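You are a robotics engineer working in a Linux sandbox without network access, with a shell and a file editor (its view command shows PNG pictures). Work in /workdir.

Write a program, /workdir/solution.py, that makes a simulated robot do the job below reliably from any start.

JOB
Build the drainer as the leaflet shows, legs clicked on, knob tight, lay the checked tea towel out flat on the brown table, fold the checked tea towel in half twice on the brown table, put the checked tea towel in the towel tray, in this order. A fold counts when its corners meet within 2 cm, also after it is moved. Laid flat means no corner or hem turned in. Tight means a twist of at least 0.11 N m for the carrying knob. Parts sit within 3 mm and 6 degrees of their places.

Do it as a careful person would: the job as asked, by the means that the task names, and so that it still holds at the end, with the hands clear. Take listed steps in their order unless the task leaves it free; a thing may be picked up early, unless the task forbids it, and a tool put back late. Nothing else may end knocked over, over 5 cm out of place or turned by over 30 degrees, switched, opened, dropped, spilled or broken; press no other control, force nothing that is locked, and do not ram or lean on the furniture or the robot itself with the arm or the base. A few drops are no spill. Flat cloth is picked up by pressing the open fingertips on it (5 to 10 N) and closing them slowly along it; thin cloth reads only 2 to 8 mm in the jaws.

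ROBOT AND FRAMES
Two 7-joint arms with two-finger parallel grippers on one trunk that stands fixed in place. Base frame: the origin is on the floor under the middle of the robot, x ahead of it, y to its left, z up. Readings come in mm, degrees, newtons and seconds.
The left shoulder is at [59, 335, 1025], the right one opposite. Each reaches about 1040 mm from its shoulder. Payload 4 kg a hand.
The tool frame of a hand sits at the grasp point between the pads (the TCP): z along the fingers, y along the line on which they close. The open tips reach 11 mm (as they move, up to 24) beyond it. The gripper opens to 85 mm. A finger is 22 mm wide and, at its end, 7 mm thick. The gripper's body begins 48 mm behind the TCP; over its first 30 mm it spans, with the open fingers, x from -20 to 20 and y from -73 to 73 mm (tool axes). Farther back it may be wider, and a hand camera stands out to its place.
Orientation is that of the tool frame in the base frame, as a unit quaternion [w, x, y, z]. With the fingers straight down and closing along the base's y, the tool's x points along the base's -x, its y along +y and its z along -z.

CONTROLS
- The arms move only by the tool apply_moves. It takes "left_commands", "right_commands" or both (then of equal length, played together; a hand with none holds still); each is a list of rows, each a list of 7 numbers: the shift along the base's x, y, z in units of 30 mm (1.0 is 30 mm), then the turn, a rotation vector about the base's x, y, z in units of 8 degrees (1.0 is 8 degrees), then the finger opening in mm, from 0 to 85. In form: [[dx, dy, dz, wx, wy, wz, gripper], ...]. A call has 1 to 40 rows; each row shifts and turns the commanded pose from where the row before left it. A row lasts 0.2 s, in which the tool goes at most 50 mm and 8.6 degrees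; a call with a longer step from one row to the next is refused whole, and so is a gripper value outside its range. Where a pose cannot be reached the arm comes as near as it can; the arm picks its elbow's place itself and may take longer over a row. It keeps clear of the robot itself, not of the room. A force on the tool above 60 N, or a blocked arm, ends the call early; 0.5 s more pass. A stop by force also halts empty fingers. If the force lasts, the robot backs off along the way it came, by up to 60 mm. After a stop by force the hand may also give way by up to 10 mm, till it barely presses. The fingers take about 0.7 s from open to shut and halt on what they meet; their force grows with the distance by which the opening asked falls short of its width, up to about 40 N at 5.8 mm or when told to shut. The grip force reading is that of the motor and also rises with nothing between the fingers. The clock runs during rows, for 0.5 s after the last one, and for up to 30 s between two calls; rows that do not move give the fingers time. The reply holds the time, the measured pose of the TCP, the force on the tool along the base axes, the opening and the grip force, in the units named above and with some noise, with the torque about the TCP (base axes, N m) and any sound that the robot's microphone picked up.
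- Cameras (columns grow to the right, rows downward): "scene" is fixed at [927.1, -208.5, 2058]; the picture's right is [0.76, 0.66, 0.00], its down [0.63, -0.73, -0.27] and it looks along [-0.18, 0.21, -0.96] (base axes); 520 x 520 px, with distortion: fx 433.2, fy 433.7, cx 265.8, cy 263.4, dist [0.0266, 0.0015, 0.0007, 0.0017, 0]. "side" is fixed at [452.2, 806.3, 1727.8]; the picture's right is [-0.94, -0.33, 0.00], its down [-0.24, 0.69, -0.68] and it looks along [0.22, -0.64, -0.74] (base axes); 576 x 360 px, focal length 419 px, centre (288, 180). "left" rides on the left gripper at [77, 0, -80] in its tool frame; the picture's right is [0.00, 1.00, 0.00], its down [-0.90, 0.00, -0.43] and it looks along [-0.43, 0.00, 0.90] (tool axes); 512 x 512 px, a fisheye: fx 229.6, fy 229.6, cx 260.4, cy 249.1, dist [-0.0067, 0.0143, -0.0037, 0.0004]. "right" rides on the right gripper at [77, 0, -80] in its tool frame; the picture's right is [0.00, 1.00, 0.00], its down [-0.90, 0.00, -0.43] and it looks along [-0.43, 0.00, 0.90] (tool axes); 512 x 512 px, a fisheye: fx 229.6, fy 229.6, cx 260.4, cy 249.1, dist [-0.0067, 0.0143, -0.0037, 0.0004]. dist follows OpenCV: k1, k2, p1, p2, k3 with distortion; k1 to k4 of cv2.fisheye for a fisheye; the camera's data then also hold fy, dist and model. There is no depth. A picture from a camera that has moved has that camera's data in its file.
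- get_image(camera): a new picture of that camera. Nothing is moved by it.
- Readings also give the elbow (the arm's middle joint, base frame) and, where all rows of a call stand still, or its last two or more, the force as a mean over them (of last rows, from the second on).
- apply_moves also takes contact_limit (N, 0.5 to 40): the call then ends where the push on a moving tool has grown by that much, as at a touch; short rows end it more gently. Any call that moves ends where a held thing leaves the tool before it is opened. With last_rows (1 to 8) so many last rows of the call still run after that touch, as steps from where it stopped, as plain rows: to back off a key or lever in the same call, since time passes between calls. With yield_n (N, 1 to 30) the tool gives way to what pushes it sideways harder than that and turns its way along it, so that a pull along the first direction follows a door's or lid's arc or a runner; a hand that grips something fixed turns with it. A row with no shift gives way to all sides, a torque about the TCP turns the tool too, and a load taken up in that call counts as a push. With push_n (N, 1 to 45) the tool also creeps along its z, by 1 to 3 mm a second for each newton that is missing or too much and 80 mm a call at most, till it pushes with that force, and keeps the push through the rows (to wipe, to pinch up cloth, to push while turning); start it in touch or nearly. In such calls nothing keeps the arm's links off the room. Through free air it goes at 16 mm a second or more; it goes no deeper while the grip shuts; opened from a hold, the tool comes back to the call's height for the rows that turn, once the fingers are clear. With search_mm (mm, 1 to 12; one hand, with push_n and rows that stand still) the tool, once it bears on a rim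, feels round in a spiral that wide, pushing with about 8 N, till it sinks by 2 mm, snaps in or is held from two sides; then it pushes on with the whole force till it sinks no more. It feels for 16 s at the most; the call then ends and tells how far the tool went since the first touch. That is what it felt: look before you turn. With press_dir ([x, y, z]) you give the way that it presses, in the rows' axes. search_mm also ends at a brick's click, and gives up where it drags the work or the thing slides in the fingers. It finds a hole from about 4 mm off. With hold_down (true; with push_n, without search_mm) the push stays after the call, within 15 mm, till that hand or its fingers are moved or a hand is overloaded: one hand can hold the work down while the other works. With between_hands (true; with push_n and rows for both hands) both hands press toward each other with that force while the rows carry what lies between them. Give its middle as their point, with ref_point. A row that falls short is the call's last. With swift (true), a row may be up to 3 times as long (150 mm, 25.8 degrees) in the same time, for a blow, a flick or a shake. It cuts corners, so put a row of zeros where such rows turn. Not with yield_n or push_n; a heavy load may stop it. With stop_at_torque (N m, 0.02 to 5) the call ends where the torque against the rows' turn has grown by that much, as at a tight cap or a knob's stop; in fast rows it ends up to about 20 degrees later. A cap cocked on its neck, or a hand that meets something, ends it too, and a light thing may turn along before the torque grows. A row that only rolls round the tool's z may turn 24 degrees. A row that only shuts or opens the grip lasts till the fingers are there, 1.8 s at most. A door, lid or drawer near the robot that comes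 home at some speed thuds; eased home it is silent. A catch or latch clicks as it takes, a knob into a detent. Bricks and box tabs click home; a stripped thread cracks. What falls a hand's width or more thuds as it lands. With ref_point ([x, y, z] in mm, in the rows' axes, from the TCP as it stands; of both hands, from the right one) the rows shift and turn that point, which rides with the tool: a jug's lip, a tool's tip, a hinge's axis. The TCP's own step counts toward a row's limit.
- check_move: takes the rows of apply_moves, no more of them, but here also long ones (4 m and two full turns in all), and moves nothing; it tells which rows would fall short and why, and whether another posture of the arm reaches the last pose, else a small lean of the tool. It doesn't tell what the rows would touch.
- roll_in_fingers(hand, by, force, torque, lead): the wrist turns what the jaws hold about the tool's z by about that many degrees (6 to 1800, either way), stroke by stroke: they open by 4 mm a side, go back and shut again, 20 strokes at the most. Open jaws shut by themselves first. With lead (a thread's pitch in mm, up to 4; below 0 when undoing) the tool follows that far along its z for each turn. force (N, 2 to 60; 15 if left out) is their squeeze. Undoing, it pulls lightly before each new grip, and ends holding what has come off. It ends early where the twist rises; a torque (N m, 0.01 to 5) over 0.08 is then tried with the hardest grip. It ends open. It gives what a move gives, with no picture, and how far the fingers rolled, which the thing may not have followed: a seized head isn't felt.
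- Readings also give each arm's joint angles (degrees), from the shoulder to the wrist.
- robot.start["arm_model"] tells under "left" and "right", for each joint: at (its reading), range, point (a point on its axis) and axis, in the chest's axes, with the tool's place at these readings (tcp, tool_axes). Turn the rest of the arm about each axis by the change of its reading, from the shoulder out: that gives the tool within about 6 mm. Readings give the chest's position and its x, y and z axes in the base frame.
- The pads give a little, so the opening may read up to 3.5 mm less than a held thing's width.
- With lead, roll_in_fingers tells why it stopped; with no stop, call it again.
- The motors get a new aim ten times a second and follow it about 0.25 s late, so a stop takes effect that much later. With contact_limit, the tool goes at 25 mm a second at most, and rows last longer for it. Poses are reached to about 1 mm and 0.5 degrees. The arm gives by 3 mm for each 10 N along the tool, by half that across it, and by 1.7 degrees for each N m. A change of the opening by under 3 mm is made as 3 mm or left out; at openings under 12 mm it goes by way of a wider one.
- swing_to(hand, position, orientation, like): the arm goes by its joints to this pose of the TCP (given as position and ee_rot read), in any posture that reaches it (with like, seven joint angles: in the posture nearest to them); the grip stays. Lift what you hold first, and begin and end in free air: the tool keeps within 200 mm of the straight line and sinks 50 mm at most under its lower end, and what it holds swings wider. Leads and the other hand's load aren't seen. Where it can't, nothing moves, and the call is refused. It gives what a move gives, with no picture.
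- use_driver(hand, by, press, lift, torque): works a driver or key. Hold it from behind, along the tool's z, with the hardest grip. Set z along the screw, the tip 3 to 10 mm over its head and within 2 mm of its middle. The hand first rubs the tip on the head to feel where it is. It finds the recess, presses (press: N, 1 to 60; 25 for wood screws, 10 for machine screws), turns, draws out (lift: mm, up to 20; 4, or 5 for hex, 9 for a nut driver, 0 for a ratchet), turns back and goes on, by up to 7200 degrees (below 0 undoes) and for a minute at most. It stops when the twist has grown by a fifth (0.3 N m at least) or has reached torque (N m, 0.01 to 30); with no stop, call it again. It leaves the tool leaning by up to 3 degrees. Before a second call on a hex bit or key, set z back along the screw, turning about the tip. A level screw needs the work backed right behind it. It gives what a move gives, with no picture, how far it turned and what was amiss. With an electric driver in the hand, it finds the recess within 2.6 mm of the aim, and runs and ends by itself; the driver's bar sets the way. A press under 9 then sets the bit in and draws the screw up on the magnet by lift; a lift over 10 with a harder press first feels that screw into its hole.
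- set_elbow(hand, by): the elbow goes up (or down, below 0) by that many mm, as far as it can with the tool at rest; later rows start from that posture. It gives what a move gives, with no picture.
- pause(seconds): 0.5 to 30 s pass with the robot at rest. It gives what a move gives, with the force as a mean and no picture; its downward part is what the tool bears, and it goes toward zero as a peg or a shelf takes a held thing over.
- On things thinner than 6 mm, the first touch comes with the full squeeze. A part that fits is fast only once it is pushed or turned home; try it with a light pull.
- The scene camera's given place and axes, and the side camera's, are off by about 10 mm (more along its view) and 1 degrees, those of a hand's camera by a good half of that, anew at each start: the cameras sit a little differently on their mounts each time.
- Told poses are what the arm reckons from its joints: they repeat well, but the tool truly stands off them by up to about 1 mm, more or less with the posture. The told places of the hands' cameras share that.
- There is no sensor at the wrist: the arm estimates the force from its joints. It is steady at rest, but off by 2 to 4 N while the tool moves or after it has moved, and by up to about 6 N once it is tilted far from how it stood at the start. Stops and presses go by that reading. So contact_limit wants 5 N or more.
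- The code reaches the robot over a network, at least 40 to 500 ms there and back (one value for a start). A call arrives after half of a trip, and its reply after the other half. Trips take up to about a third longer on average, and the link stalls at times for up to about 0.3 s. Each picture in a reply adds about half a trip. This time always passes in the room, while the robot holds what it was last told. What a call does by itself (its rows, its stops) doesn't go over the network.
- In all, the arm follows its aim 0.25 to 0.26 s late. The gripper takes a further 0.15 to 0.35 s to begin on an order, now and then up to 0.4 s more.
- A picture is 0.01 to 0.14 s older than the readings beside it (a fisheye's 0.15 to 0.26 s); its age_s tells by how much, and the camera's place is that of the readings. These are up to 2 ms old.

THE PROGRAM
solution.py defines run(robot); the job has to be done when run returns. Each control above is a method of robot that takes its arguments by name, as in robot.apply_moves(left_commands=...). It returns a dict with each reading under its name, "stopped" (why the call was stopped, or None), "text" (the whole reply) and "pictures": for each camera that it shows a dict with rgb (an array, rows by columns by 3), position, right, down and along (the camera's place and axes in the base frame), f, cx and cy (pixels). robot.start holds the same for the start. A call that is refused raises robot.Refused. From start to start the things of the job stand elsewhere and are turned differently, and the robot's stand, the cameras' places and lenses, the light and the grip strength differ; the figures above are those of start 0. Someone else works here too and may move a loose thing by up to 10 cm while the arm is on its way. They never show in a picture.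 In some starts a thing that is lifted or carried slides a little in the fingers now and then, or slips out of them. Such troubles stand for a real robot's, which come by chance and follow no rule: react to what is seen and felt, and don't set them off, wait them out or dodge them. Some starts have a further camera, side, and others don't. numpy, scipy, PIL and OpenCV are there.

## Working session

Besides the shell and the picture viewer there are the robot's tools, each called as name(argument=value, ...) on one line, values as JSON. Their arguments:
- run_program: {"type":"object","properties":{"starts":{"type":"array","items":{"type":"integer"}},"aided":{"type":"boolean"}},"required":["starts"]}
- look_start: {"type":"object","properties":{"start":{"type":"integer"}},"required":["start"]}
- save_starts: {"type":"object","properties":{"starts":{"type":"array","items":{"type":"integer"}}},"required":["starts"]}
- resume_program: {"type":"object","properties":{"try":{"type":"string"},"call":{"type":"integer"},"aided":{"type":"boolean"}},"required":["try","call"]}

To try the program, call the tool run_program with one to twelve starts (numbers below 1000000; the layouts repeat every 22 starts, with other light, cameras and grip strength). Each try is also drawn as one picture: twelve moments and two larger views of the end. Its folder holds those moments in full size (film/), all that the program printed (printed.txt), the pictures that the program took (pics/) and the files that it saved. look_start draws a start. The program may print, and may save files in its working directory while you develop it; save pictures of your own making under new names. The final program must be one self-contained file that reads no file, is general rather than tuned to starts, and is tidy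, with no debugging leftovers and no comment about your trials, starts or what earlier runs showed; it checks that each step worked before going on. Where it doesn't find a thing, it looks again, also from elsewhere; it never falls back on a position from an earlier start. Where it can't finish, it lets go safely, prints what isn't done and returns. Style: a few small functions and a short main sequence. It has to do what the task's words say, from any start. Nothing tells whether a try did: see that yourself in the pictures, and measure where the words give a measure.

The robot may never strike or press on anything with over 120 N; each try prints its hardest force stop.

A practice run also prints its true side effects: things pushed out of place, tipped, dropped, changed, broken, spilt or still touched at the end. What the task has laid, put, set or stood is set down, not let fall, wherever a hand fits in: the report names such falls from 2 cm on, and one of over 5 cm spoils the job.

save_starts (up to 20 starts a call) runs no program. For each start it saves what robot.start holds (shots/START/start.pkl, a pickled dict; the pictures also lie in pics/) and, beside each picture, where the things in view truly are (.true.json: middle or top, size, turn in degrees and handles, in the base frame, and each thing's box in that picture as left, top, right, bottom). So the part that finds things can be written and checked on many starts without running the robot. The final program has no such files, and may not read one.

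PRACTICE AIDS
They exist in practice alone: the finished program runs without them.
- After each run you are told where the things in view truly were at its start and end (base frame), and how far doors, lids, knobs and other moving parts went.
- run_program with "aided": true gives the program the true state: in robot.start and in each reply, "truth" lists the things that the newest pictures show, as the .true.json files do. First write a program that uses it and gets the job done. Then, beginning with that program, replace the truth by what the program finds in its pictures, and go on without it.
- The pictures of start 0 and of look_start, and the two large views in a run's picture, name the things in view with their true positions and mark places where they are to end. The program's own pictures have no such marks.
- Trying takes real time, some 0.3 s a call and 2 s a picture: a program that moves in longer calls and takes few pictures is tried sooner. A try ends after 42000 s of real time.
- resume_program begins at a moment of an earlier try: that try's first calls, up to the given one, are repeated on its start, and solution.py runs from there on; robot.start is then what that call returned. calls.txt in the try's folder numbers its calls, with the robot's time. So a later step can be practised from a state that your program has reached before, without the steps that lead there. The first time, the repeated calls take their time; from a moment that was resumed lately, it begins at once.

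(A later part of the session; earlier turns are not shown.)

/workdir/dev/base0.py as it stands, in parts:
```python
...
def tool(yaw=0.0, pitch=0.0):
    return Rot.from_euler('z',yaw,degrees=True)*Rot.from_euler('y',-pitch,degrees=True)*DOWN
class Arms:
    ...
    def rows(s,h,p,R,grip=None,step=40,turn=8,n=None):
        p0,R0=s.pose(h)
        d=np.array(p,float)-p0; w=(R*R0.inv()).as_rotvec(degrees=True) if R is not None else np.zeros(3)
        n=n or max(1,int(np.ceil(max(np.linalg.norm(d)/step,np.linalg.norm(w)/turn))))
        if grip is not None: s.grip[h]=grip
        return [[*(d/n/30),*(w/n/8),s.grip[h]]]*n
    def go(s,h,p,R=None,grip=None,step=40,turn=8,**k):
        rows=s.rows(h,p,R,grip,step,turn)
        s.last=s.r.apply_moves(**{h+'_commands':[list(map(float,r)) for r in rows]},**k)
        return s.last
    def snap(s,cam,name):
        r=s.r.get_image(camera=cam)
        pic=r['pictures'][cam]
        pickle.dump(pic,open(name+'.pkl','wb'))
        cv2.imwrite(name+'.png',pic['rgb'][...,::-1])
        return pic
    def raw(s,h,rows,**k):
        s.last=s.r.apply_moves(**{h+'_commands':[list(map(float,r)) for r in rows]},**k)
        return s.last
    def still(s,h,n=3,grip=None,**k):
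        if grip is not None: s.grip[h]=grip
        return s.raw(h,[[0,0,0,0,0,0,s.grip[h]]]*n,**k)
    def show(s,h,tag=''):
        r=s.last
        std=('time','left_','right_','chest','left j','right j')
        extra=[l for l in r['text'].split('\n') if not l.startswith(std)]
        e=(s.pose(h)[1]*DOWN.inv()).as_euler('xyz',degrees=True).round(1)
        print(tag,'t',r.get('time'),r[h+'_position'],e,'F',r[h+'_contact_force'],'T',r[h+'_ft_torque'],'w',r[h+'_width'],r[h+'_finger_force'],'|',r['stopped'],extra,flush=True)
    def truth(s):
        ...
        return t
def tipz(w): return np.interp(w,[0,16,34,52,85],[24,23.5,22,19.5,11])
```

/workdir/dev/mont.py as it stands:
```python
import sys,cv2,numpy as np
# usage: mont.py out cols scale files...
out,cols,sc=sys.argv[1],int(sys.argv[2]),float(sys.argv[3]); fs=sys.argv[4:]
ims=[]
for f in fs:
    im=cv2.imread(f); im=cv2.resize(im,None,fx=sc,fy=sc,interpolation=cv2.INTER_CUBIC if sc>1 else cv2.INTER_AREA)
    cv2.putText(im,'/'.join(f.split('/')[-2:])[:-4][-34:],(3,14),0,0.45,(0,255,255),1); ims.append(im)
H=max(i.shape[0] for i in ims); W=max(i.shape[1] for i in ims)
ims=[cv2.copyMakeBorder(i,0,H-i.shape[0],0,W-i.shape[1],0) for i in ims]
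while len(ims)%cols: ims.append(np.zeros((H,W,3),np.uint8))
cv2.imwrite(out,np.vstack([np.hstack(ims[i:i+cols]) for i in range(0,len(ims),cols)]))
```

run_program(starts=[0], aided=true)

```text
start 0: the program ran to its end; ended at 144 s after 86 calls; force stops 0; side effects: none; picture: runs/005_start0/film.png
truly, at the start (base frame, mm): drainer base middle [610.0, 358.0, 754.0], turned -99.0 degrees; hole plate middle [809.0, 374.0, 755.0], turned -88.0 degrees; cutlery cup middle [725.0, 188.0, 789.0], turned -90.0 degrees; cutlery cup middle [617.0, 175.0, 789.0], turned -103.0 degrees; cutlery cup middle [708.0, 84.0, 789.0], turned -92.0 degrees; cutlery cup middle [652.0, -84.0, 789.0], turned -70.0 degrees; marker ring middle [548.0, -72.0, 744.0], turned -97.0 degrees; drainer leg middle [673.0, 219.0, 773.0], turned -83.0 degrees; drainer leg middle [605.0, 56.0, 773.0], turned -85.0 degrees; drainer leg middle [572.0, 240.0, 773.0], turned -87.0 degrees; drainer leg middle [644.0, 44.0, 773.0], turned -126.0 degrees; carrying knob middle [608.0, -14.0, 773.0], turned -75.0 degrees; checked tea towel middle [820.0, -42.0, 759.0], its own corners [[788.0, -34.0, 741.0], [814.0, -189.0, 741.0], [760.0, 1.0, 767.0], [782.0, 147.0, 746.0]], 17% lying open; brown table top [810.0, -10.0, 740.0], turned -90.0 degrees; towel tray top [695.0, -420.0, 744.0], turned -90.0 degrees
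truly, at the end (base frame, mm): drainer base middle [607.0, 358.0, 754.0], turned -98.0 degrees; hole plate middle [809.0, 374.0, 755.0], turned -88.0 degrees; cutlery cup middle [725.0, 188.0, 789.0], turned -90.0 degrees; cutlery cup middle [618.0, 175.0, 789.0], turned -103.0 degrees; cutlery cup middle [708.0, 84.0, 789.0], turned -92.0 degrees; cutlery cup middle [652.0, -84.0, 789.0], turned -70.0 degrees; marker ring middle [548.0, -72.0, 744.0], turned -97.0 degrees; drainer leg middle [665.0, 281.0, 789.0], turned -81.0 degrees; drainer leg middle [549.0, 435.0, 790.0], turned -82.0 degrees; drainer leg middle [684.0, 416.0, 789.0], turned -85.0 degrees; drainer leg middle [530.0, 300.0, 789.0], turned -125.0 degrees; carrying knob middle [608.0, -14.0, 773.0], turned -75.0 degrees; checked tea towel middle [820.0, -42.0, 759.0], its own corners [[788.0, -34.0, 741.0], [814.0, -189.0, 741.0], [760.0, 1.0, 767.0], [782.0, 147.0, 746.0]], 17% lying open; brown table top [810.0, -10.0, 740.0], turned -90.0 degrees; towel tray top [695.0, -420.0, 744.0], turned -90.0 degrees
ped in row 20 (left hand): the force on the tool changed by as much as was asked; the commanded pose now lies on the row's line, as far along as the tool got"]
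search t 117.6 [546.3, 435.7, 816.4] [-0.6 -0.6 -1.8] F [2.2, -3.6, 9.0] T [-0.39, 0.32, 0.08] w 15.6 39.8 | None ['the left tool went since the first touch: [-7.1, -0.9, -0.6]']
rest t 118.8 [546.3, 435.7, 816.4] [-0.6 -0.6 -1.9] F [2.2, -3.6, 8.4] T [-0.37, 0.33, 0.09] w 15.6 39.4 | None []
open t 120.4 [546.7, 436.1, 816.6] [-0.6 -0.6 -1.9] F [1.3, 1.5, -0.4] T [-0.14, 0.25, 0.06] w 32.4 0.0 | None []
hover t 124.4 [644.8, 43.8, 899.5] [  0.1   0.2 -20.1] F [0.8, 0.7, -0.1] T [-0.16, 0.1, 0.13] w 32.4 0.1 | None []
near t 125.5 [644.2, 44.8, 816.1] [ -0.1  -0.1 -20.1] F [-0.1, 0.9, 0.7] T [-0.24, -0.08, 0.15] w 32.4 0.0 | None []
at t 126.3 [642.9, 43.6, 799.8] [  0.    0.  -19.7] F [0.6, 0.7, 0.3] T [-0.2, 0.11, 0.09] w 32.4 0.1 | None []
grip t 127.7 [642.9, 43.8, 799.7] [ -0.1  -0.  -19.7] F [0.7, 0.6, 0.0] T [-0.17, 0.1, 0.14] w 16.0 39.4 | None []
lift t 129.0 [644.3, 43.1, 914.7] [  0.2   0.2 -20.1] F [0.8, 1.0, 0.2] T [-0.08, 0.23, 0.01] w 16.0 39.5 | None []
over t 132.5 [532.4, 301.2, 834.0] [ -0.2  -0.3 -19.9] F [0.3, 0.6, 0.4] T [-0.13, 0.09, 0.13] w 16.0 39.5 | None []
over t 133.3 [531.8, 301.9, 831.9] [ -0.2  -0.3 -19.9] F [0.2, 0.6, 0.1] T [-0.04, 0.01, -0.04] w 16.0 39.4 | None []
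touch t 135.9 [531.5, 301.6, 827.3] [ -0.    0.2 -20. ] F [0.3, 1.0, 0.5] T [-0.23, 0.27, 0.02] w 16.0 39.5 | stopped in row 10 (left hand): the force on the tool changed by as much as was asked; the commanded pose now lies on the row's line, as far along as the tool got ["stopped in row 10 (left hand): the force on the tool changed by as much as was asked; the commanded pose now lies on the row's line, as far along as the tool got"]
search t 139.9 [529.5, 300.8, 814.8] [ -0.2  -0.3 -20. ] F [-0.3, 2.1, 0.8] T [-0.1, -0.06, 0.07] w 16.0 39.8 | stopped in row 10 (left hand): it sank and bears again, or is held from two sides; the commanded pose is now the measured one ['the left tool went since the first touch: [-2.3, -1.0, -12.4]', 'heard: snap', 'stopped in row 10 (left hand): it sank and bears again, or is held from two sides; the commanded pose is now the measured one']
rest t 141.1 [529.5, 300.8, 814.8] [ -0.1  -0.2 -20.1] F [-1.5, 3.0, 0.1] T [-0.11, -0.02, 0.06] w 16.0 40.1 | None []
open t 142.3 [530.2, 299.7, 814.9] [ -0.1  -0.2 -20.1] F [0.1, 0.8, 0.5] T [-0.06, 0.14, 0.11] w 32.4 0.2 | None []
```

```bash
cd /workdir; cut -c1-330 $(ls -d runs/* | tail -1)/printed.txt
```

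```text
[{'name': 'drainer base', 'centre': [610.0, 358.0, 754.0], 'size': [164.0, 164.0, 28.0], 'yaw': -99.0, 'tilt': 0, 'foot_top_z': [740.0, 768.0]}, {'name': 'hole plate', 'centre': [809.0, 374.0, 755.0], 'size': [160.0, 160.0, 31.0], 'yaw': -88.0, 'tilt': 0, 'foot_top_z': [740.0, 771.0]}, {'name': 'cutlery cup', 'centre': [725.0, 1
touch 0 t 6.7 [540.4, 151.0, 763.5] [-0.2 -0.1 -0.3] F [0.3, 0.0, 1.0] T [-0.07, 0.08, 0.05] w 0.0 32.2 | stopped in row 16 (left hand): the force on the tool changed by as much as was asked; the commanded pose now lies on the row's line, as far along as the tool got ["stopped in row 16 (left hand): the force on the tool changed
   still t 8.1 [540.6, 151.0, 763.6] [-0.2 -0.1 -0.3] F [0.4, 0.0, 0.3] T [-0.08, 0.05, 0.05] w 0.0 32.4 | None []
touch 16 t 13.8 [539.9, 150.7, 764.0] [-0.2 -0.1  0.2] F [0.7, -0.2, 0.9] T [0.06, 0.3, -0.13] w 16.0 0.0 | stopped in row 16 (left hand): the force on the tool changed by as much as was asked; the commanded pose now lies on the row's line, as far along as the tool got ["stopped in row 16 (left hand): the force on the tool chang
   still t 15.2 [540.0, 150.7, 764.0] [-0.2 -0.1  0.2] F [0.6, -0.1, 0.3] T [0.04, 0.28, -0.13] w 16.0 0.0 | None []
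touch 34 t 21.0 [539.9, 150.3, 762.8] [0.  0.1 0. ] F [0.6, -0.2, 0.5] T [0.05, 0.18, 0.02] w 34.0 0.2 | stopped in row 16 (left hand): the force on the tool changed by as much as was asked; the commanded pose now lies on the row's line, as far along as the tool got ["stopped in row 16 (left hand): the force on the tool changed 
   still t 22.3 [540.1, 150.2, 762.8] [-0.1  0.1 -0. ] F [1.0, -0.3, 0.0] T [0.04, 0.2, 0.01] w 34.0 0.1 | None []
touch 52 t 28.7 [539.5, 149.7, 760.2] [0.  0.1 0. ] F [0.0, -0.8, 0.3] T [0.3, 0.24, 0.21] w 52.0 0.3 | stopped in row 19 (left hand): the force on the tool changed by as much as was asked; the commanded pose now lies on the row's line, as far along as the tool got ["stopped in row 19 (left hand): the force on the tool changed b
   still t 30.0 [539.7, 149.7, 760.3] [-0.1  0.1 -0. ] F [0.3, -0.8, -0.1] T [0.29, 0.24, 0.21] w 52.0 0.0 | None []
touch 85 t 38.3 [540.5, 149.6, 750.7] [0.  0.1 0.3] F [0.3, 0.7, 1.8] T [0.1, 0.23, 0.09] w 85.2 1.3 | stopped in row 29 (left hand): the force on the tool changed by as much as was asked; the commanded pose now lies on the row's line, as far along as the tool got ["stopped in row 29 (left hand): the force on the tool changed by
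   still t 39.7 [540.7, 149.5, 750.7] [0.  0.1 0.3] F [0.5, 0.7, 1.6] T [0.09, 0.23, 0.1] w 85.2 0.4 | None []
hover t 43.7 [573.2, 239.7, 899.2] [-0.1  0.1 45.2] F [0.6, -0.1, 0.3] T [0.1, 0.1, 0.1] w 32.0 0.1 | None []
near t 44.9 [572.3, 239.5, 814.8] [ 0.  0. 45.] F [0.6, 0.5, -0.1] T [-0.09, 0.2, -0.01] w 32.0 0.0 | None []
at t 45.6 [571.6, 240.6, 801.2] [ 0.  0. 45.] F [0.2, 0.0, -0.2] T [-0.13, 0.0, 0.06] w 32.0 0.1 | None []
grip t 47.0 [571.6, 240.4, 800.3] [ 0.5  0.  45. ] F [0.4, 0.2, -0.4] T [-0.01, 0.0, 0.06] w 16.0 39.6 | None []
lift t 48.9 [572.0, 240.0, 914.8] [-0.1 -0.1 45. ] F [0.6, 1.1, 0.0] T [-0.17, 0.08, 0.08] w 16.0 39.3 | None []
over t 53.4 [686.6, 414.4, 832.0] [ 0.   0.1 44.9] F [-0.1, 0.4, 0.5] T [0.01, 0.13, 0.01] w 16.0 39.4 | None []
over t 54.2 [687.4, 415.4, 832.6] [ 0.   0.1 44.9] F [-0.2, 0.5, 0.6] T [-0.13, 0.01, 0.07] w 16.0 39.6 | None []
touch t 57.4 [688.0, 414.7, 825.9] [ 0.   0.1 44.9] F [-0.4, 1.5, 1.0] T [-0.07, -0.07, -0.02] w 16.0 39.6 | stopped in row 13 (left hand): the force on the tool changed by as much as was asked; the commanded pose now lies on the row's line, as far along as the tool got ["stopped in row 13 (left hand): the force on the tool chan
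search t 61.2 [688.0, 414.9, 814.9] [ 0.5  0.4 44.9] F [-2.2, 0.1, 1.8] T [0.03, 0.02, 0.14] w 16.0 39.9 | stopped in row 10 (left hand): it sank and bears again, or is held from two sides; the commanded pose is now the measured one ['the left tool went since the first touch: [0.0, 0.5, -11.1]', 'heard: snap', 'stopped in row 10
rest t 62.4 [688.0, 415.0, 814.9] [ 0.5  0.4 44.9] F [-2.3, 0.0, 1.9] T [0.03, 0.03, 0.13] w 16.0 39.7 | None []
open t 63.7 [688.8, 415.6, 815.0] [ 0.5  0.4 44.9] F [0.9, 0.1, 0.3] T [0.12, 0.1, 0.16] w 32.4 0.1 | None []
hover t 66.5 [673.1, 219.1, 899.6] [ 0.1 -0.1 20.3] F [0.6, 1.3, -0.9] T [-0.17, 0.28, 0.13] w 32.4 0.1 | None []
near t 67.7 [673.4, 219.0, 815.3] [-0.2 -0.2 19.8] F [0.3, 0.2, -0.2] T [-0.05, 0.03, -0.01] w 32.4 0.0 | None []
at t 68.4 [672.7, 218.9, 799.8] [-0.3  0.3 19.9] F [0.5, 0.8, -0.3] T [-0.08, 0.09, 0.14] w 32.4 0.0 | None []
grip t 69.6 [672.6, 218.9, 799.6] [-0.3  0.3 19.9] F [0.5, 0.8, -0.2] T [-0.02, 0.11, 0.06] w 15.6 39.4 | None []
lift t 70.8 [672.7, 218.9, 915.9] [ 0.   0.1 20.3] F [0.9, 0.0, -0.8] T [-0.02, 0.22, 0.02] w 15.6 39.5 | None []
over t 73.0 [667.6, 281.0, 833.7] [-0.1 -0.1 20.1] F [-0.1, 0.2, 0.2] T [-0.02, 0.0, 0.09] w 15.6 39.5 | None []
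over t 73.7 [665.9, 280.6, 832.5] [ 0.4  0.2 20.2] F [0.3, 0.5, -0.6] T [0.0, -0.09, -0.02] w 15.6 40.3 | None []
touch t 77.3 [666.0, 280.6, 824.7] [-0.1  0.  19.7] F [0.6, 0.2, -0.7] T [0.0, -0.06, 0.06] w 15.6 39.9 | stopped in row 15 (left hand): the force on the tool changed by as much as was asked; the commanded pose now lies on the row's line, as far along as the tool got ["stopped in row 15 (left hand): the force on the tool changed
search t 81.4 [665.4, 280.6, 815.2] [ 0.2 -0.2 19.8] F [0.8, 0.6, 2.9] T [0.1, 0.17, 0.07] w 15.6 40.3 | stopped in row 10 (left hand): it sank and bears again, or is held from two sides; the commanded pose is now the measured one ['the left tool went since the first touch: [-0.5, 0.1, -9.7]', 'heard: snap', 'stopped in row 10 (
rest t 82.5 [665.5, 280.6, 815.2] [ 0.2 -0.2 19.8] F [0.8, 0.7, 2.6] T [0.07, 0.16, 0.06] w 15.6 40.1 | None []
open t 83.7 [665.9, 280.5, 814.8] [ 0.2 -0.2 19.8] F [1.2, 0.5, -0.6] T [0.01, 0.1, 0.11] w 32.4 0.0 | None []
hover t 86.7 [605.4, 55.3, 899.4] [ 0.5 -0.2  0.2] F [0.6, 0.5, 0.3] T [-0.01, 0.19, 0.16] w 32.4 0.2 | None []
near t 87.9 [604.4, 55.5, 815.1] [-0.2  0.   0.1] F [0.9, -0.7, 0.0] T [0.15, 0.26, 0.07] w 32.4 0.1 | None []
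at t 88.6 [605.2, 56.7, 800.0] [-0.1  0.1 -0.5] F [0.3, -0.4, 1.0] T [0.09, 0.14, 0.04] w 32.4 0.2 | None []
grip t 89.8 [605.3, 56.8, 800.0] [-0.1  0.1 -0.5] F [0.2, -0.2, 0.4] T [0.03, 0.2, 0.06] w 16.0 39.1 | None []
lift t 91.0 [605.4, 56.0, 914.9] [0.  0.3 0.1] F [0.6, 0.8, -0.4] T [-0.04, 0.21, 0.15] w 16.0 39.6 | None []
over t 94.8 [554.2, 435.4, 833.9] [ 0.1 -0.   0.2] F [1.0, 1.4, -0.3] T [-0.34, 0.22, 0.16] w 16.0 39.8 | None []
over t 95.5 [553.2, 436.3, 831.8] [ 0.1  0.  -0.3] F [0.6, 1.0, 0.0] T [-0.15, 0.21, 0.02] w 16.0 39.6 | None []
touch t 100.5 [553.2, 436.7, 817.1] [-0.1 -0.2  0.2] F [0.2, 2.0, 0.3] T [-0.24, -0.06, -0.03] w 16.0 40.0 | stopped in row 20 (left hand): the force on the tool changed by as much as was asked; the commanded pose now lies on the row's line, as far along as the tool got ["stopped in row 20 (left hand): the force on the tool chan
search t 117.6 [546.3, 435.7, 816.4] [-0.6 -0.6 -1.8] F [2.2, -3.6, 9.0] T [-0.39, 0.32, 0.08] w 15.6 39.8 | None ['the left tool went since the first touch: [-7.1, -0.9, -0.6]']
rest t 118.8 [546.3, 435.7, 816.4] [-0.6 -0.6 -1.9] F [2.2, -3.6, 8.4] T [-0.37, 0.33, 0.09] w 15.6 39.4 | None []
open t 120.4 [546.7, 436.1, 816.6] [-0.6 -0.6 -1.9] F [1.3, 1.5, -0.4] T [-0.14, 0.25, 0.06] w 32.4 0.0 | None []
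hover t 124.4 [644.8, 43.8, 899.5] [  0.1   0.2 -20.1] F [0.8, 0.7, -0.1] T [-0.16, 0.1, 0.13] w 32.4 0.1 | None []
near t 125.5 [644.2, 44.8, 816.1] [ -0.1  -0.1 -20.1] F [-0.1, 0.9, 0.7] T [-0.24, -0.08, 0.15] w 32.4 0.0 | None []
at t 126.3 [642.9, 43.6, 799.8] [  0.    0.  -19.7] F [0.6, 0.7, 0.3] T [-0.2, 0.11, 0.09] w 32.4 0.1 | None []
grip t 127.7 [642.9, 43.8, 799.7] [ -0.1  -0.  -19.7] F [0.7, 0.6, 0.0] T [-0.17, 0.1, 0.14] w 16.0 39.4 | None []
lift t 129.0 [644.3, 43.1, 914.7] [  0.2   0.2 -20.1] F [0.8, 1.0, 0.2] T [-0.08, 0.23, 0.01] w 16.0 39.5 | None []
over t 132.5 [532.4, 301.2, 834.0] [ -0.2  -0.3 -19.9] F [0.3, 0.6, 0.4] T [-0.13, 0.09, 0.13] w 16.0 39.5 | None []
over t 133.3 [531.8, 301.9, 831.9] [ -0.2  -0.3 -19.9] F [0.2, 0.6, 0.1] T [-0.04, 0.01, -0.04] w 16.0 39.4 | None []
touch t 135.9 [531.5, 301.6, 827.3] [ -0.    0.2 -20. ] F [0.3, 1.0, 0.5] T [-0.23, 0.27, 0.02] w 16.0 39.5 | stopped in row 10 (left hand): the force on the tool changed by as much as was asked; the commanded pose now lies on the row's line, as far along as the tool got ["stopped in row 10 (left hand): the force on the tool cha
search t 139.9 [529.5, 300.8, 814.8] [ -0.2  -0.3 -20. ] F [-0.3, 2.1, 0.8] T [-0.1, -0.06, 0.07] w 16.0 39.8 | stopped in row 10 (left hand): it sank and bears again, or is held from two sides; the commanded pose is now the measured one ['the left tool went since the first touch: [-2.3, -1.0, -12.4]', 'heard: snap', 'stopped in
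rest t 141.1 [529.5, 300.8, 814.8] [ -0.1  -0.2 -20.1] F [-1.5, 3.0, 0.1] T [-0.11, -0.02, 0.06] w 16.0 40.1 | None []
open t 142.3 [530.2, 299.7, 814.9] [ -0.1  -0.2 -20.1] F [0.1, 0.8, 0.5] T [-0.06, 0.14, 0.11] w 32.4 0.2 | None []
```

```bash
cd /workdir; python3 - <<'E'
s=open('dev/base0.py').read()
s=s.replace("extra=[l for l in r['text'].split('\\n') if not l.startswith(std)]","extra=[l[:110] for l in r['text'].split('\\n') if not l.startswith(std) and not l.startswith('stopped')]")
s=s.replace("'|',r['stopped'],extra","'|',(r['stopped'] or '')[:75],extra")
s=s.replace("[24,23.5,22,19.5,11]","[24,24,23,20.3,11]")
open('dev/base0.py','w').write(s)
E
cat dev/base0.py > solution.py; cat >> solution.py <<'E'
def at(p,R,d): return np.array(p,float)-R.apply([0,0,d])
def run(robot):
    A=Arms(robot); h='left'
    A.go(h,[549,435,900],tool(0,0),grip=32)
    A.go(h,[549,435,816],tool(0,0)); A.still(h,1,grip=0)
    A.still(h,10,push_n=40); A.show(h,'push')
    A.still(h,1,grip=36); A.go(h,[549,435,900],tool(0,0))
    R=tool(2,15)
    p=at([809,374,752],R,21.5)
    A.go(h,p+[0,0,110],R); A.go(h,p+[0,0,10],R); A.go(h,p,R); A.show(h,'at plate')
    A.still(h,1,grip=0); A.show(h,'grip')
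    A.go(h,p+[0,0,110],R); A.show(h,'lift'); A.snap(h,'plate_held')
    R=tool(-8,15); p=at([607,358,752+72],R,21.5)
    A.go(h,p+[0,0,38],R); A.go(h,p+[0,0,14],R); A.show(h,'over'); A.snap(h,'plate_over')
    A.go(h,p+[0,0,-3],R,step=1,contact_limit=6); A.show(h,'touch %s'%p)
    A.snap(h,'plate_touch')
    A.still(h,1,grip=36); A.go(h,p+[0,0,80],R); A.snap(h,'plate_done')
    A.go('right',[431,-330,1080],tool(0,0))
    R=tool(-25,0)
    A.go(h,[548,-72,920],R,grip=50); A.go(h,[548,-72,775],R);A.go(h,[548,-72,764.5],R); A.show(h,'ring')
    A.still(h,1,grip=0); A.show(h,'grip')
    A.go(h,[548,-72,920],R); A.snap(h,'ring_held')
    R=tool(0,0)
    A.go(h,[607,358,900],R); A.go(h,[607,358,860],R); A.snap(h,'ring_over')
    A.go(h,[607,358,838],R,step=1.5,contact_limit=6); A.show(h,'touch 841.5')
    A.still(h,1,grip=45); A.go(h,[607,358,930],R); A.snap(h,'ring_done')
    R=tool(-25,0)
    A.go(h,[608,-14,920],R,grip=45); A.go(h,[608,-14,811],R); A.show(h,'knob')
    A.still(h,1,grip=0); A.show(h,'grip')
    A.go(h,[608,-14,940],R); A.snap(h,'knob_held')
    R=tool(0,0)
    A.go(h,[607,358,940],R); A.go(h,[607,358,919],R); A.snap(h,'knob_over')
    A.go(h,[607,358,900],R,step=1,contact_limit=6); A.show(h,'touch')
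    print(A.last['left_joint angles'])
E
```

```text
(no output)
```

resume_program(try="005_start0", call=86, aided=true)

```text
start 0: the program ran to its end; ended at 206 s after 43 calls; force stops 0; side effects: cd handle is still touched; picture: runs/006_start0/film.png
truly, at the start (base frame, mm): drainer base middle [610.0, 358.0, 754.0], turned -99.0 degrees; hole plate middle [809.0, 374.0, 755.0], turned -88.0 degrees; cutlery cup middle [725.0, 188.0, 789.0], turned -90.0 degrees; cutlery cup middle [617.0, 175.0, 789.0], turned -103.0 degrees; cutlery cup middle [708.0, 84.0, 789.0], turned -92.0 degrees; cutlery cup middle [652.0, -84.0, 789.0], turned -70.0 degrees; marker ring middle [548.0, -72.0, 744.0], turned -97.0 degrees; drainer leg middle [673.0, 219.0, 773.0], turned -83.0 degrees; drainer leg middle [605.0, 56.0, 773.0], turned -85.0 degrees; drainer leg middle [572.0, 240.0, 773.0], turned -87.0 degrees; drainer leg middle [644.0, 44.0, 773.0], turned -126.0 degrees; carrying knob middle [608.0, -14.0, 773.0], turned -75.0 degrees; checked tea towel middle [820.0, -42.0, 759.0], its own corners [[788.0, -34.0, 741.0], [814.0, -189.0, 741.0], [760.0, 1.0, 767.0], [782.0, 147.0, 746.0]], 17% lying open; brown table top [810.0, -10.0, 740.0], turned -90.0 degrees; towel tray top [695.0, -420.0, 744.0], turned -90.0 degrees
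truly, at the end (base frame, mm): drainer base middle [607.0, 358.0, 754.0], turned -98.0 degrees; hole plate middle [607.0, 357.0, 828.0], turned -98.0 degrees; cutlery cup middle [725.0, 188.0, 789.0], turned -90.0 degrees; cutlery cup middle [618.0, 175.0, 789.0], turned -103.0 degrees; cutlery cup middle [708.0, 84.0, 789.0], turned -92.0 degrees; cutlery cup middle [652.0, -84.0, 789.0], turned -70.0 degrees; marker ring middle [607.0, 357.0, 823.0], turned -72.0 degrees; drainer leg middle [665.0, 281.0, 789.0], turned -81.0 degrees; drainer leg middle [549.0, 435.0, 789.0], turned -81.0 degrees; drainer leg middle [684.0, 416.0, 789.0], turned -85.0 degrees; drainer leg middle [530.0, 300.0, 789.0], turned -125.0 degrees; carrying knob middle [607.0, 357.0, 873.0], turned -49.0 degrees; checked tea towel middle [820.0, -42.0, 759.0], its own corners [[788.0, -34.0, 741.0], [814.0, -189.0, 741.0], [760.0, 1.0, 767.0], [782.0, 147.0, 746.0]], 17% lying open; brown table top [810.0, -10.0, 740.0], turned -90.0 degrees; towel tray top [695.0, -420.0, 744.0], turned -90.0 degrees; leaflet middle [1016.0, 369.0, 873.0], turned -91.0 degrees
push t 150.0 [550.4, 434.9, 808.2] [ 0.5 -0.5 -0.3] F [-8.2, -0.1, 37.3] T [-0.23, 0.42, 0.18] w 15.6 39.5 |  ['heard: snap']
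at plate t 157.3 [804.1, 374.1, 773.4] [  0.2 -15.4   1.9] F [1.9, 0.6, 0.1] T [-0.05, 0.28, 0.07] w 36.4 0.1 |  []
grip t 158.4 [803.8, 374.0, 772.7] [  0.2 -15.4   2.1] F [1.5, 0.6, -0.4] T [-0.03, 0.13, 0.09] w 22.0 39.6 |  []
lift t 159.6 [803.1, 373.8, 882.3] [ -0.3 -14.8   2.1] F [1.8, 0.7, -1.5] T [0.02, 0.36, 0.01] w 22.0 39.9 |  []
over t 163.1 [601.4, 358.6, 859.2] [ -0.2 -15.1  -8.3] F [1.2, 0.6, -0.6] T [-0.04, 0.35, 0.11] w 22.0 40.1 |  []
touch [601.48954493 358.77444396 844.76740527] t 167.4 [602.3, 358.7, 845.0] [  0.2 -14.8  -8. ] F [0.8, 1.5, 0.3] T [-0.06, 0.11, 0.0] w 22.0 39.9 | stopped in row 18 (left hand): the force on the tool changed by as much as  []
ring t 177.4 [547.3, -71.7, 763.4] [ -0.4   0.  -25.3] F [0.3, 0.8, -0.3] T [0.05, 0.18, 0.04] w 49.6 0.0 |  []
grip t 178.6 [548.0, -72.2, 764.1] [ -0.4   0.  -25.3] F [1.0, 0.7, -0.4] T [-0.1, 0.22, 0.14] w 33.2 39.9 |  []
touch 841.5 t 189.6 [606.6, 357.3, 842.2] [-0.2 -0.  -0.1] F [-0.4, 0.6, 4.1] T [-0.11, 0.31, 0.14] w 33.2 39.5 |  []
knob t 196.4 [609.0, -13.7, 812.5] [  0.    0.  -25.2] F [1.1, 1.2, 0.4] T [-0.19, 0.14, 0.04] w 45.2 0.2 |  []
grip t 197.6 [608.8, -13.3, 812.1] [ -0.    0.1 -25.2] F [1.1, 1.6, -0.5] T [-0.29, 0.34, 0.18] w 27.6 39.8 |  []
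touch t 205.6 [606.8, 357.5, 911.1] [0.3 0.1 0.1] F [1.5, 0.1, 0.1] T [0.01, 0.22, 0.28] w 27.6 40.1 | stopped in row 13 (left hand): the force on the tool changed by as much as  []
[-24.7, 45.9, -43.0, 75.3, 31.6, 70.9, 160.2]
```

```bash
cd /workdir; R=$(ls -d runs/* | tail -1); echo $R; head -5 $R/printed.txt | cut -c1-250; tail -2 $R/calls.txt;  python3 dev/mont.py v/a.png 4 0.9 $R/{plate_held,plate_over,plate_done,ring_held,ring_over,ring_done,knob_held,knob_over}.png
```

```text
runs/006_start0
push t 150.0 [550.4, 434.9, 808.2] [ 0.5 -0.5 -0.3] F [-8.2, -0.1, 37.3] T [-0.23, 0.42, 0.18] w 15.6 39.5 |  ['heard: snap']
at plate t 157.3 [804.1, 374.1, 773.4] [  0.2 -15.4   1.9] F [1.9, 0.6, 0.1] T [-0.05, 0.28, 0.07] w 36.4 0.1 |  []
grip t 158.4 [803.8, 374.0, 772.7] [  0.2 -15.4   2.1] F [1.5, 0.6, -0.4] T [-0.03, 0.13, 0.09] w 22.0 39.6 |  []
lift t 159.6 [803.1, 373.8, 882.3] [ -0.3 -14.8   2.1] F [1.8, 0.7, -1.5] T [0.02, 0.36, 0.01] w 22.0 39.9 |  []
over t 163.1 [601.4, 358.6, 859.2] [ -0.2 -15.1  -8.3] F [1.2, 0.6, -0.6] T [-0.04, 0.35, 0.11] w 22.0 40.1 |  []
128 202.4 s get_image
129 205.6 s apply_moves
```

View /workdir/v/a.png

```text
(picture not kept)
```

```bash
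cd /workdir; ls runs; ls -la --time-style=full-iso runs/006_start0 | head -20; cat dev/base0.py | wc -l
cat dev/base0.py > solution.py; cat >> solution.py <<'E'
def at(p,R,d): return np.array(p,float)-R.apply([0,0,d])
def run(robot):
    A=Arms(robot); h='left'; A.grip[h]=0
    def tr():
        for t in A.last.get('truth',[]):
            if t['name'] in('carrying knob','drainer base','hole plate'): print('    ',t)
    A.still(h,3,push_n=5); A.show(h,'push')
    for i in range(4):
        A.last=robot.roll_in_fingers(hand=h,by=720,force=20,torque=0.2,lead=1.25); A.show(h,'roll'); print([l for l in A.last['text'].split('\n') if not l.startswith(('left_','right_','chest'))]); 
        print({k:v for k,v in A.last.items() if not k.startswith(('left_','right_','chest','text','truth'))})
        A.last['truth']=robot.get_image(camera='left')['truth']; tr()
E
```

```text
003_start0
004_start0
005_start0
006_start0
total 11508
drwxr-xr-x 4 agent agent    4096 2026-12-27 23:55:54.313952046 +0000 .
drwxr-xr-x 6 agent agent    4096 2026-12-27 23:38:32.237908093 +0000 ..
-rw-r--r-- 1 agent agent    2877 1970-01-01 00:00:00.000000000 +0000 calls.txt
drwxr-xr-x 2 agent agent    4096 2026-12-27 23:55:54.301952046 +0000 film
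-rw-r--r-- 1 agent agent 1255859 1970-01-01 00:00:00.000000000 +0000 film.png
-rw-r--r-- 1 agent agent  787053 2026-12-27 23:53:56.192694335 +0000 knob_held.pkl
-rw-r--r-- 1 agent agent  391054 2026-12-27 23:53:56.197947065 +0000 knob_held.png
-rw-r--r-- 1 agent agent  787053 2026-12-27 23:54:10.788491735 +0000 knob_over.pkl
-rw-r--r-- 1 agent agent  374986 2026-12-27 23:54:10.793947680 +0000 knob_over.png
drwxr-xr-x 2 agent agent    4096 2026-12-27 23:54:10.777535857 +0000 pics
-rw-r--r-- 1 agent agent  787053 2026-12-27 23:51:36.569302779 +0000 plate_done.pkl
-rw-r--r-- 1 agent agent  380809 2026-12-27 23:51:36.573941175 +0000 plate_done.png
-rw-r--r-- 1 agent agent  787053 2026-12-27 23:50:42.561938897 +0000 plate_held.pkl
-rw-r--r-- 1 agent agent  358044 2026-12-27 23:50:42.573938898 +0000 plate_held.png
-rw-r--r-- 1 agent agent  787053 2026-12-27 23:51:00.677230067 +0000 plate_over.pkl
-rw-r--r-- 1 agent agent  368882 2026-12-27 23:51:00.681939662 +0000 plate_over.png
-rw-r--r-- 1 agent agent  787053 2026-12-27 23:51:24.214355622 +0000 plate_touch.pkl
-rw-r--r-- 1 agent agent  362648 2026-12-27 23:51:24.217940654 +0000 plate_touch.png
-rw-r--r-- 1 agent agent    1609 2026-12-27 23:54:24.463446406 +0000 printed.txt
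45
```

resume_program(try="006_start0", call=129, aided=true)

```text
start 0: the program ran to its end; ended at 409 s after 9 calls; force stops 0; side effects: none; picture: runs/007_start0/film.png
truly, at the start (base frame, mm): drainer base middle [610.0, 358.0, 754.0], turned -99.0 degrees; hole plate middle [809.0, 374.0, 755.0], turned -88.0 degrees; cutlery cup middle [725.0, 188.0, 789.0], turned -90.0 degrees; cutlery cup middle [617.0, 175.0, 789.0], turned -103.0 degrees; cutlery cup middle [708.0, 84.0, 789.0], turned -92.0 degrees; cutlery cup middle [652.0, -84.0, 789.0], turned -70.0 degrees; marker ring middle [548.0, -72.0, 744.0], turned -97.0 degrees; drainer leg middle [673.0, 219.0, 773.0], turned -83.0 degrees; drainer leg middle [605.0, 56.0, 773.0], turned -85.0 degrees; drainer leg middle [572.0, 240.0, 773.0], turned -87.0 degrees; drainer leg middle [644.0, 44.0, 773.0], turned -126.0 degrees; carrying knob middle [608.0, -14.0, 773.0], turned -75.0 degrees; checked tea towel middle [820.0, -42.0, 759.0], its own corners [[788.0, -34.0, 741.0], [814.0, -189.0, 741.0], [760.0, 1.0, 767.0], [782.0, 147.0, 746.0]], 17% lying open; brown table top [810.0, -10.0, 740.0], turned -90.0 degrees; towel tray top [695.0, -420.0, 744.0], turned -90.0 degrees
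truly, at the end (base frame, mm): drainer base middle [607.0, 358.0, 754.0], turned -98.0 degrees; hole plate middle [607.0, 358.0, 828.0], turned -98.0 degrees; cutlery cup middle [725.0, 188.0, 789.0], turned -90.0 degrees; cutlery cup middle [618.0, 175.0, 789.0], turned -103.0 degrees; cutlery cup middle [708.0, 84.0, 789.0], turned -92.0 degrees; cutlery cup middle [652.0, -84.0, 789.0], turned -70.0 degrees; marker ring middle [607.0, 358.0, 823.0], turned -71.0 degrees; drainer leg middle [665.0, 281.0, 789.0], turned -81.0 degrees; drainer leg middle [549.0, 435.0, 789.0], turned -81.0 degrees; drainer leg middle [684.0, 416.0, 789.0], turned -85.0 degrees; drainer leg middle [530.0, 300.0, 789.0], turned -125.0 degrees; carrying knob middle [607.0, 358.0, 865.0], turned -50.0 degrees; checked tea towel middle [820.0, -42.0, 759.0], its own corners [[788.0, -34.0, 741.0], [814.0, -189.0, 741.0], [760.0, 1.0, 767.0], [782.0, 147.0, 746.0]], 17% lying open; brown table top [810.0, -10.0, 740.0], turned -90.0 degrees; towel tray top [695.0, -420.0, 744.0], turned -90.0 degrees; leaflet middle [1016.0, 369.0, 873.0], turned -91.0 degrees
605.8, 358.5, 909.6] [ 0.5 -0.5 -1. ] F [0.1, -0.2, -0.6] T [0.15, 0.06, 0.09] w 41.2 0.1 |  ['fingers rolled: 720.0', 'strokes: 5']
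['time: 327.8', 'fingers rolled: 720.0', 'strokes: 5']
{'stopped': None, 'time': 327.8, 'fingers rolled': 720.0, 'strokes': 5, 'pictures': {}}
     {'name': 'drainer base', 'centre': [607.0, 358.0, 754.0], 'size': [164.0, 164.0, 28.0], 'yaw': -98.0, 'tilt': 0, 'foot_top_z': [740.0, 768.0]}
     {'name': 'hole plate', 'centre': [607.0, 358.0, 828.0], 'size': [160.0, 160.0, 31.0], 'yaw': -98.0, 'tilt': 0, 'foot_top_z': [812.0, 843.0]}
     {'name': 'carrying knob', 'centre': [607.0, 358.0, 868.0], 'size': [28.0, 28.0, 66.0], 'yaw': -54.0, 'tilt': 0, 'foot_top_z': [835.0, 901.0]}
roll t 396.7 [606.2, 358.1, 909.9] [-0.5 -0.6 59.7] F [0.1, 0.7, -0.3] T [-0.13, 0.04, 0.03] w 41.6 0.1 | the twist at the wrist rose to the torque asked for ['fingers rolled: 683.0', 'strokes: 6']
['time: 396.7', 'fingers rolled: 683.0', 'strokes: 6', 'stopped: the twist at the wrist rose to the torque asked for']
{'stopped': 'the twist at the wrist rose to the torque asked for', 'time': 396.7, 'fingers rolled': 683.0, 'strokes': 6, 'pictures': {}}
     {'name': 'drainer base', 'centre': [607.0, 358.0, 754.0], 'size': [164.0, 164.0, 28.0], 'yaw': -98.0, 'tilt': 0, 'foot_top_z': [740.0, 768.0]}
     {'name': 'hole plate', 'centre': [606.0, 358.0, 828.0], 'size': [160.0, 160.0, 31.0], 'yaw': -98.0, 'tilt': 0, 'foot_top_z': [812.0, 843.0]}
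     {'name': 'carrying knob', 'centre': [606.0, 358.0, 865.0], 'size': [28.0, 28.0, 66.0], 'yaw': -51.0, 'tilt': 0, 'foot_top_z': [832.0, 898.0]}
roll t 409.0 [606.4, 357.9, 910.4] [-0.5 -0.8 53.9] F [1.2, 1.2, -0.8] T [-0.16, 0.2, 0.23] w 41.2 0.1 | the twist at the wrist rose to the torque asked for ['fingers rolled: 2.0', 'strokes: 2']
['time: 409.0', 'fingers rolled: 2.0', 'strokes: 2', 'stopped: the twist at the wrist rose to the torque asked for']
{'stopped': 'the twist at the wrist rose to the torque asked for', 'time': 409.0, 'fingers rolled': 2.0, 'strokes': 2, 'pictures': {}}
     {'name': 'drainer base', 'centre': [607.0, 358.0, 754.0], 'size': [164.0, 164.0, 28.0], 'yaw': -98.0, 'tilt': 0, 'foot_top_z': [740.0, 768.0]}
     {'name': 'hole plate', 'centre': [607.0, 358.0, 828.0], 'size': [160.0, 160.0, 31.0], 'yaw': -98.0, 'tilt': 0, 'foot_top_z': [812.0, 843.0]}
     {'name': 'carrying knob', 'centre': [607.0, 358.0, 865.0], 'size': [28.0, 28.0, 66.0], 'yaw': -50.0, 'tilt': 0, 'foot_top_z': [832.0, 898.0]}
```

```bash
cd /workdir; R=$(ls -d runs/* | tail -1); echo $R; cut -c1-600 $R/printed.txt | head -12
```

```text
runs/007_start0
push t 206.8 [607.0, 357.9, 910.9] [0.2 0.  0. ] F [0.6, 0.1, 4.7] T [0.31, 0.25, 0.12] w 27.6 39.9 |  []
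roll t 266.2 [607.2, 358.9, 909.1] [ 0.6 -0.6 -0.3] F [1.0, 0.3, -0.6] T [-0.13, 0.41, 0.08] w 41.2 0.0 |  ['fingers rolled: 720.0', 'strokes: 5']
['time: 266.2', 'fingers rolled: 720.0', 'strokes: 5']
{'stopped': None, 'time': 266.2, 'fingers rolled': 720.0, 'strokes': 5, 'pictures': {}}
     {'name': 'drainer base', 'centre': [607.0, 358.0, 754.0], 'size': [164.0, 164.0, 28.0], 'yaw': -98.0, 'tilt': 0, 'foot_top_z': [740.0, 768.0]}
     {'name': 'hole plate', 'centre': [607.0, 358.0, 828.0], 'size': [160.0, 160.0, 31.0], 'yaw': -98.0, 'tilt': 0, 'foot_top_z': [812.0, 843.0]}
     {'name': 'carrying knob', 'centre': [607.0, 358.0, 870.0], 'size': [28.0, 28.0, 66.0], 'yaw': -53.0, 'tilt': 0, 'foot_top_z': [837.0, 903.0]}
roll t 327.8 [605.8, 358.5, 909.6] [ 0.5 -0.5 -1. ] F [0.1, -0.2, -0.6] T [0.15, 0.06, 0.09] w 41.2 0.1 |  ['fingers rolled: 720.0', 'strokes: 5']
['time: 327.8', 'fingers rolled: 720.0', 'strokes: 5']
{'stopped': None, 'time': 327.8, 'fingers rolled': 720.0, 'strokes': 5, 'pictures': {}}
     {'name': 'drainer base', 'centre': [607.0, 358.0, 754.0], 'size': [164.0, 164.0, 28.0], 'yaw': -98.0, 'tilt': 0, 'foot_top_z': [740.0, 768.0]}
     {'name': 'hole plate', 'centre': [607.0, 358.0, 828.0], 'size': [160.0, 160.0, 31.0], 'yaw': -98.0, 'tilt': 0, 'foot_top_z': [812.0, 843.0]}
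```

```bash
cd /workdir
cat dev/base0.py > solution.py; cat >> solution.py <<'E'
def at(p,R,d): return np.array(p,float)-R.apply([0,0,d])
def both(A,L,Rr,step=45,turn=8.4,**k):
    n=max(len(A.rows('left',*L,step=step,turn=turn)),len(A.rows('right',*Rr,step=step,turn=turn)))
    A.last=A.r.apply_moves(left_commands=[list(map(float,r)) for r in A.rows('left',*L,n=n)],right_commands=[list(map(float,r)) for r in A.rows('right',*Rr,n=n)],**k)
def run(robot):
    import time
    A=Arms(robot); h='right'; print('wall',time.time())
    k={417:0,458:1,420:2,473:3,503:4,478:5}.get(round(robot.start['left_position'][0]+0.001),0)
    def tow(cam='scene'):
        for t in robot.get_image(camera=cam)['truth']:
            if 'checked' in t['name']: print('    ',t)
    pt,yaw,pitch,w,f=[((815,-172),10,25,40,7),((820,-100),15,25,40,7),((815,-172),10,25,25,5),((850,-60),15,30,60,8),((800,-150),15,25,85,8),((860,-130),15,30,30,6)][k]
    R=tool(yaw,pitch); p=at([*pt,740],R,tipz(w))
    both(A,([640,330,960],tool(0,0)),(p+[0,0,170],R,w)); A.snap('left','c0'); A.snap('right','t0')
    both(A,([760,360,880],tool(0,15)),(p+[0,0,70],R)); A.snap('left','c1'); A.snap('right','t1')
    both(A,([700,330,900],tool(45,10)),(p+[0,0,30],R)); A.snap('left','c2'); 
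    A.go(h,p+[0,0,-3],R,step=4,contact_limit=5); A.show(h,'touch %s'%p); A.snap('right','t2')
    ws=np.linspace(w,0,9)[1:]
    A.raw(h,[[0,0,0,0,0,0,w]]*2+[[0,0,0,0,0,0,x] for x in ws]+[[0,0,0,0,0,0,0]]*2,push_n=f,press_dir=[0,0,-1]); A.grip[h]=0; A.show(h,'pinch'); A.snap('right','t3')
    both(A,([660,360,900],tool(-25,20)),(p+[0,0,150],R)); A.show(h,'lift'); A.snap('left','c3'); A.snap('right','t4'); tow()
    both(A,([620,100,930],tool(-10,0)),([780,-200,1300],tool(10,60))); A.show(h,'lift'); A.snap('left','c4'); A.snap('right','t5'); tow(); A.snap('side','s5')
    A.go('left',[620,100,1100],tool(-60,60)); A.snap('left','t6'); tow();A.snap('side','s6'); A.snap('scene','s7')
    print('wall',time.time())
E
```

```text
(no output)
```

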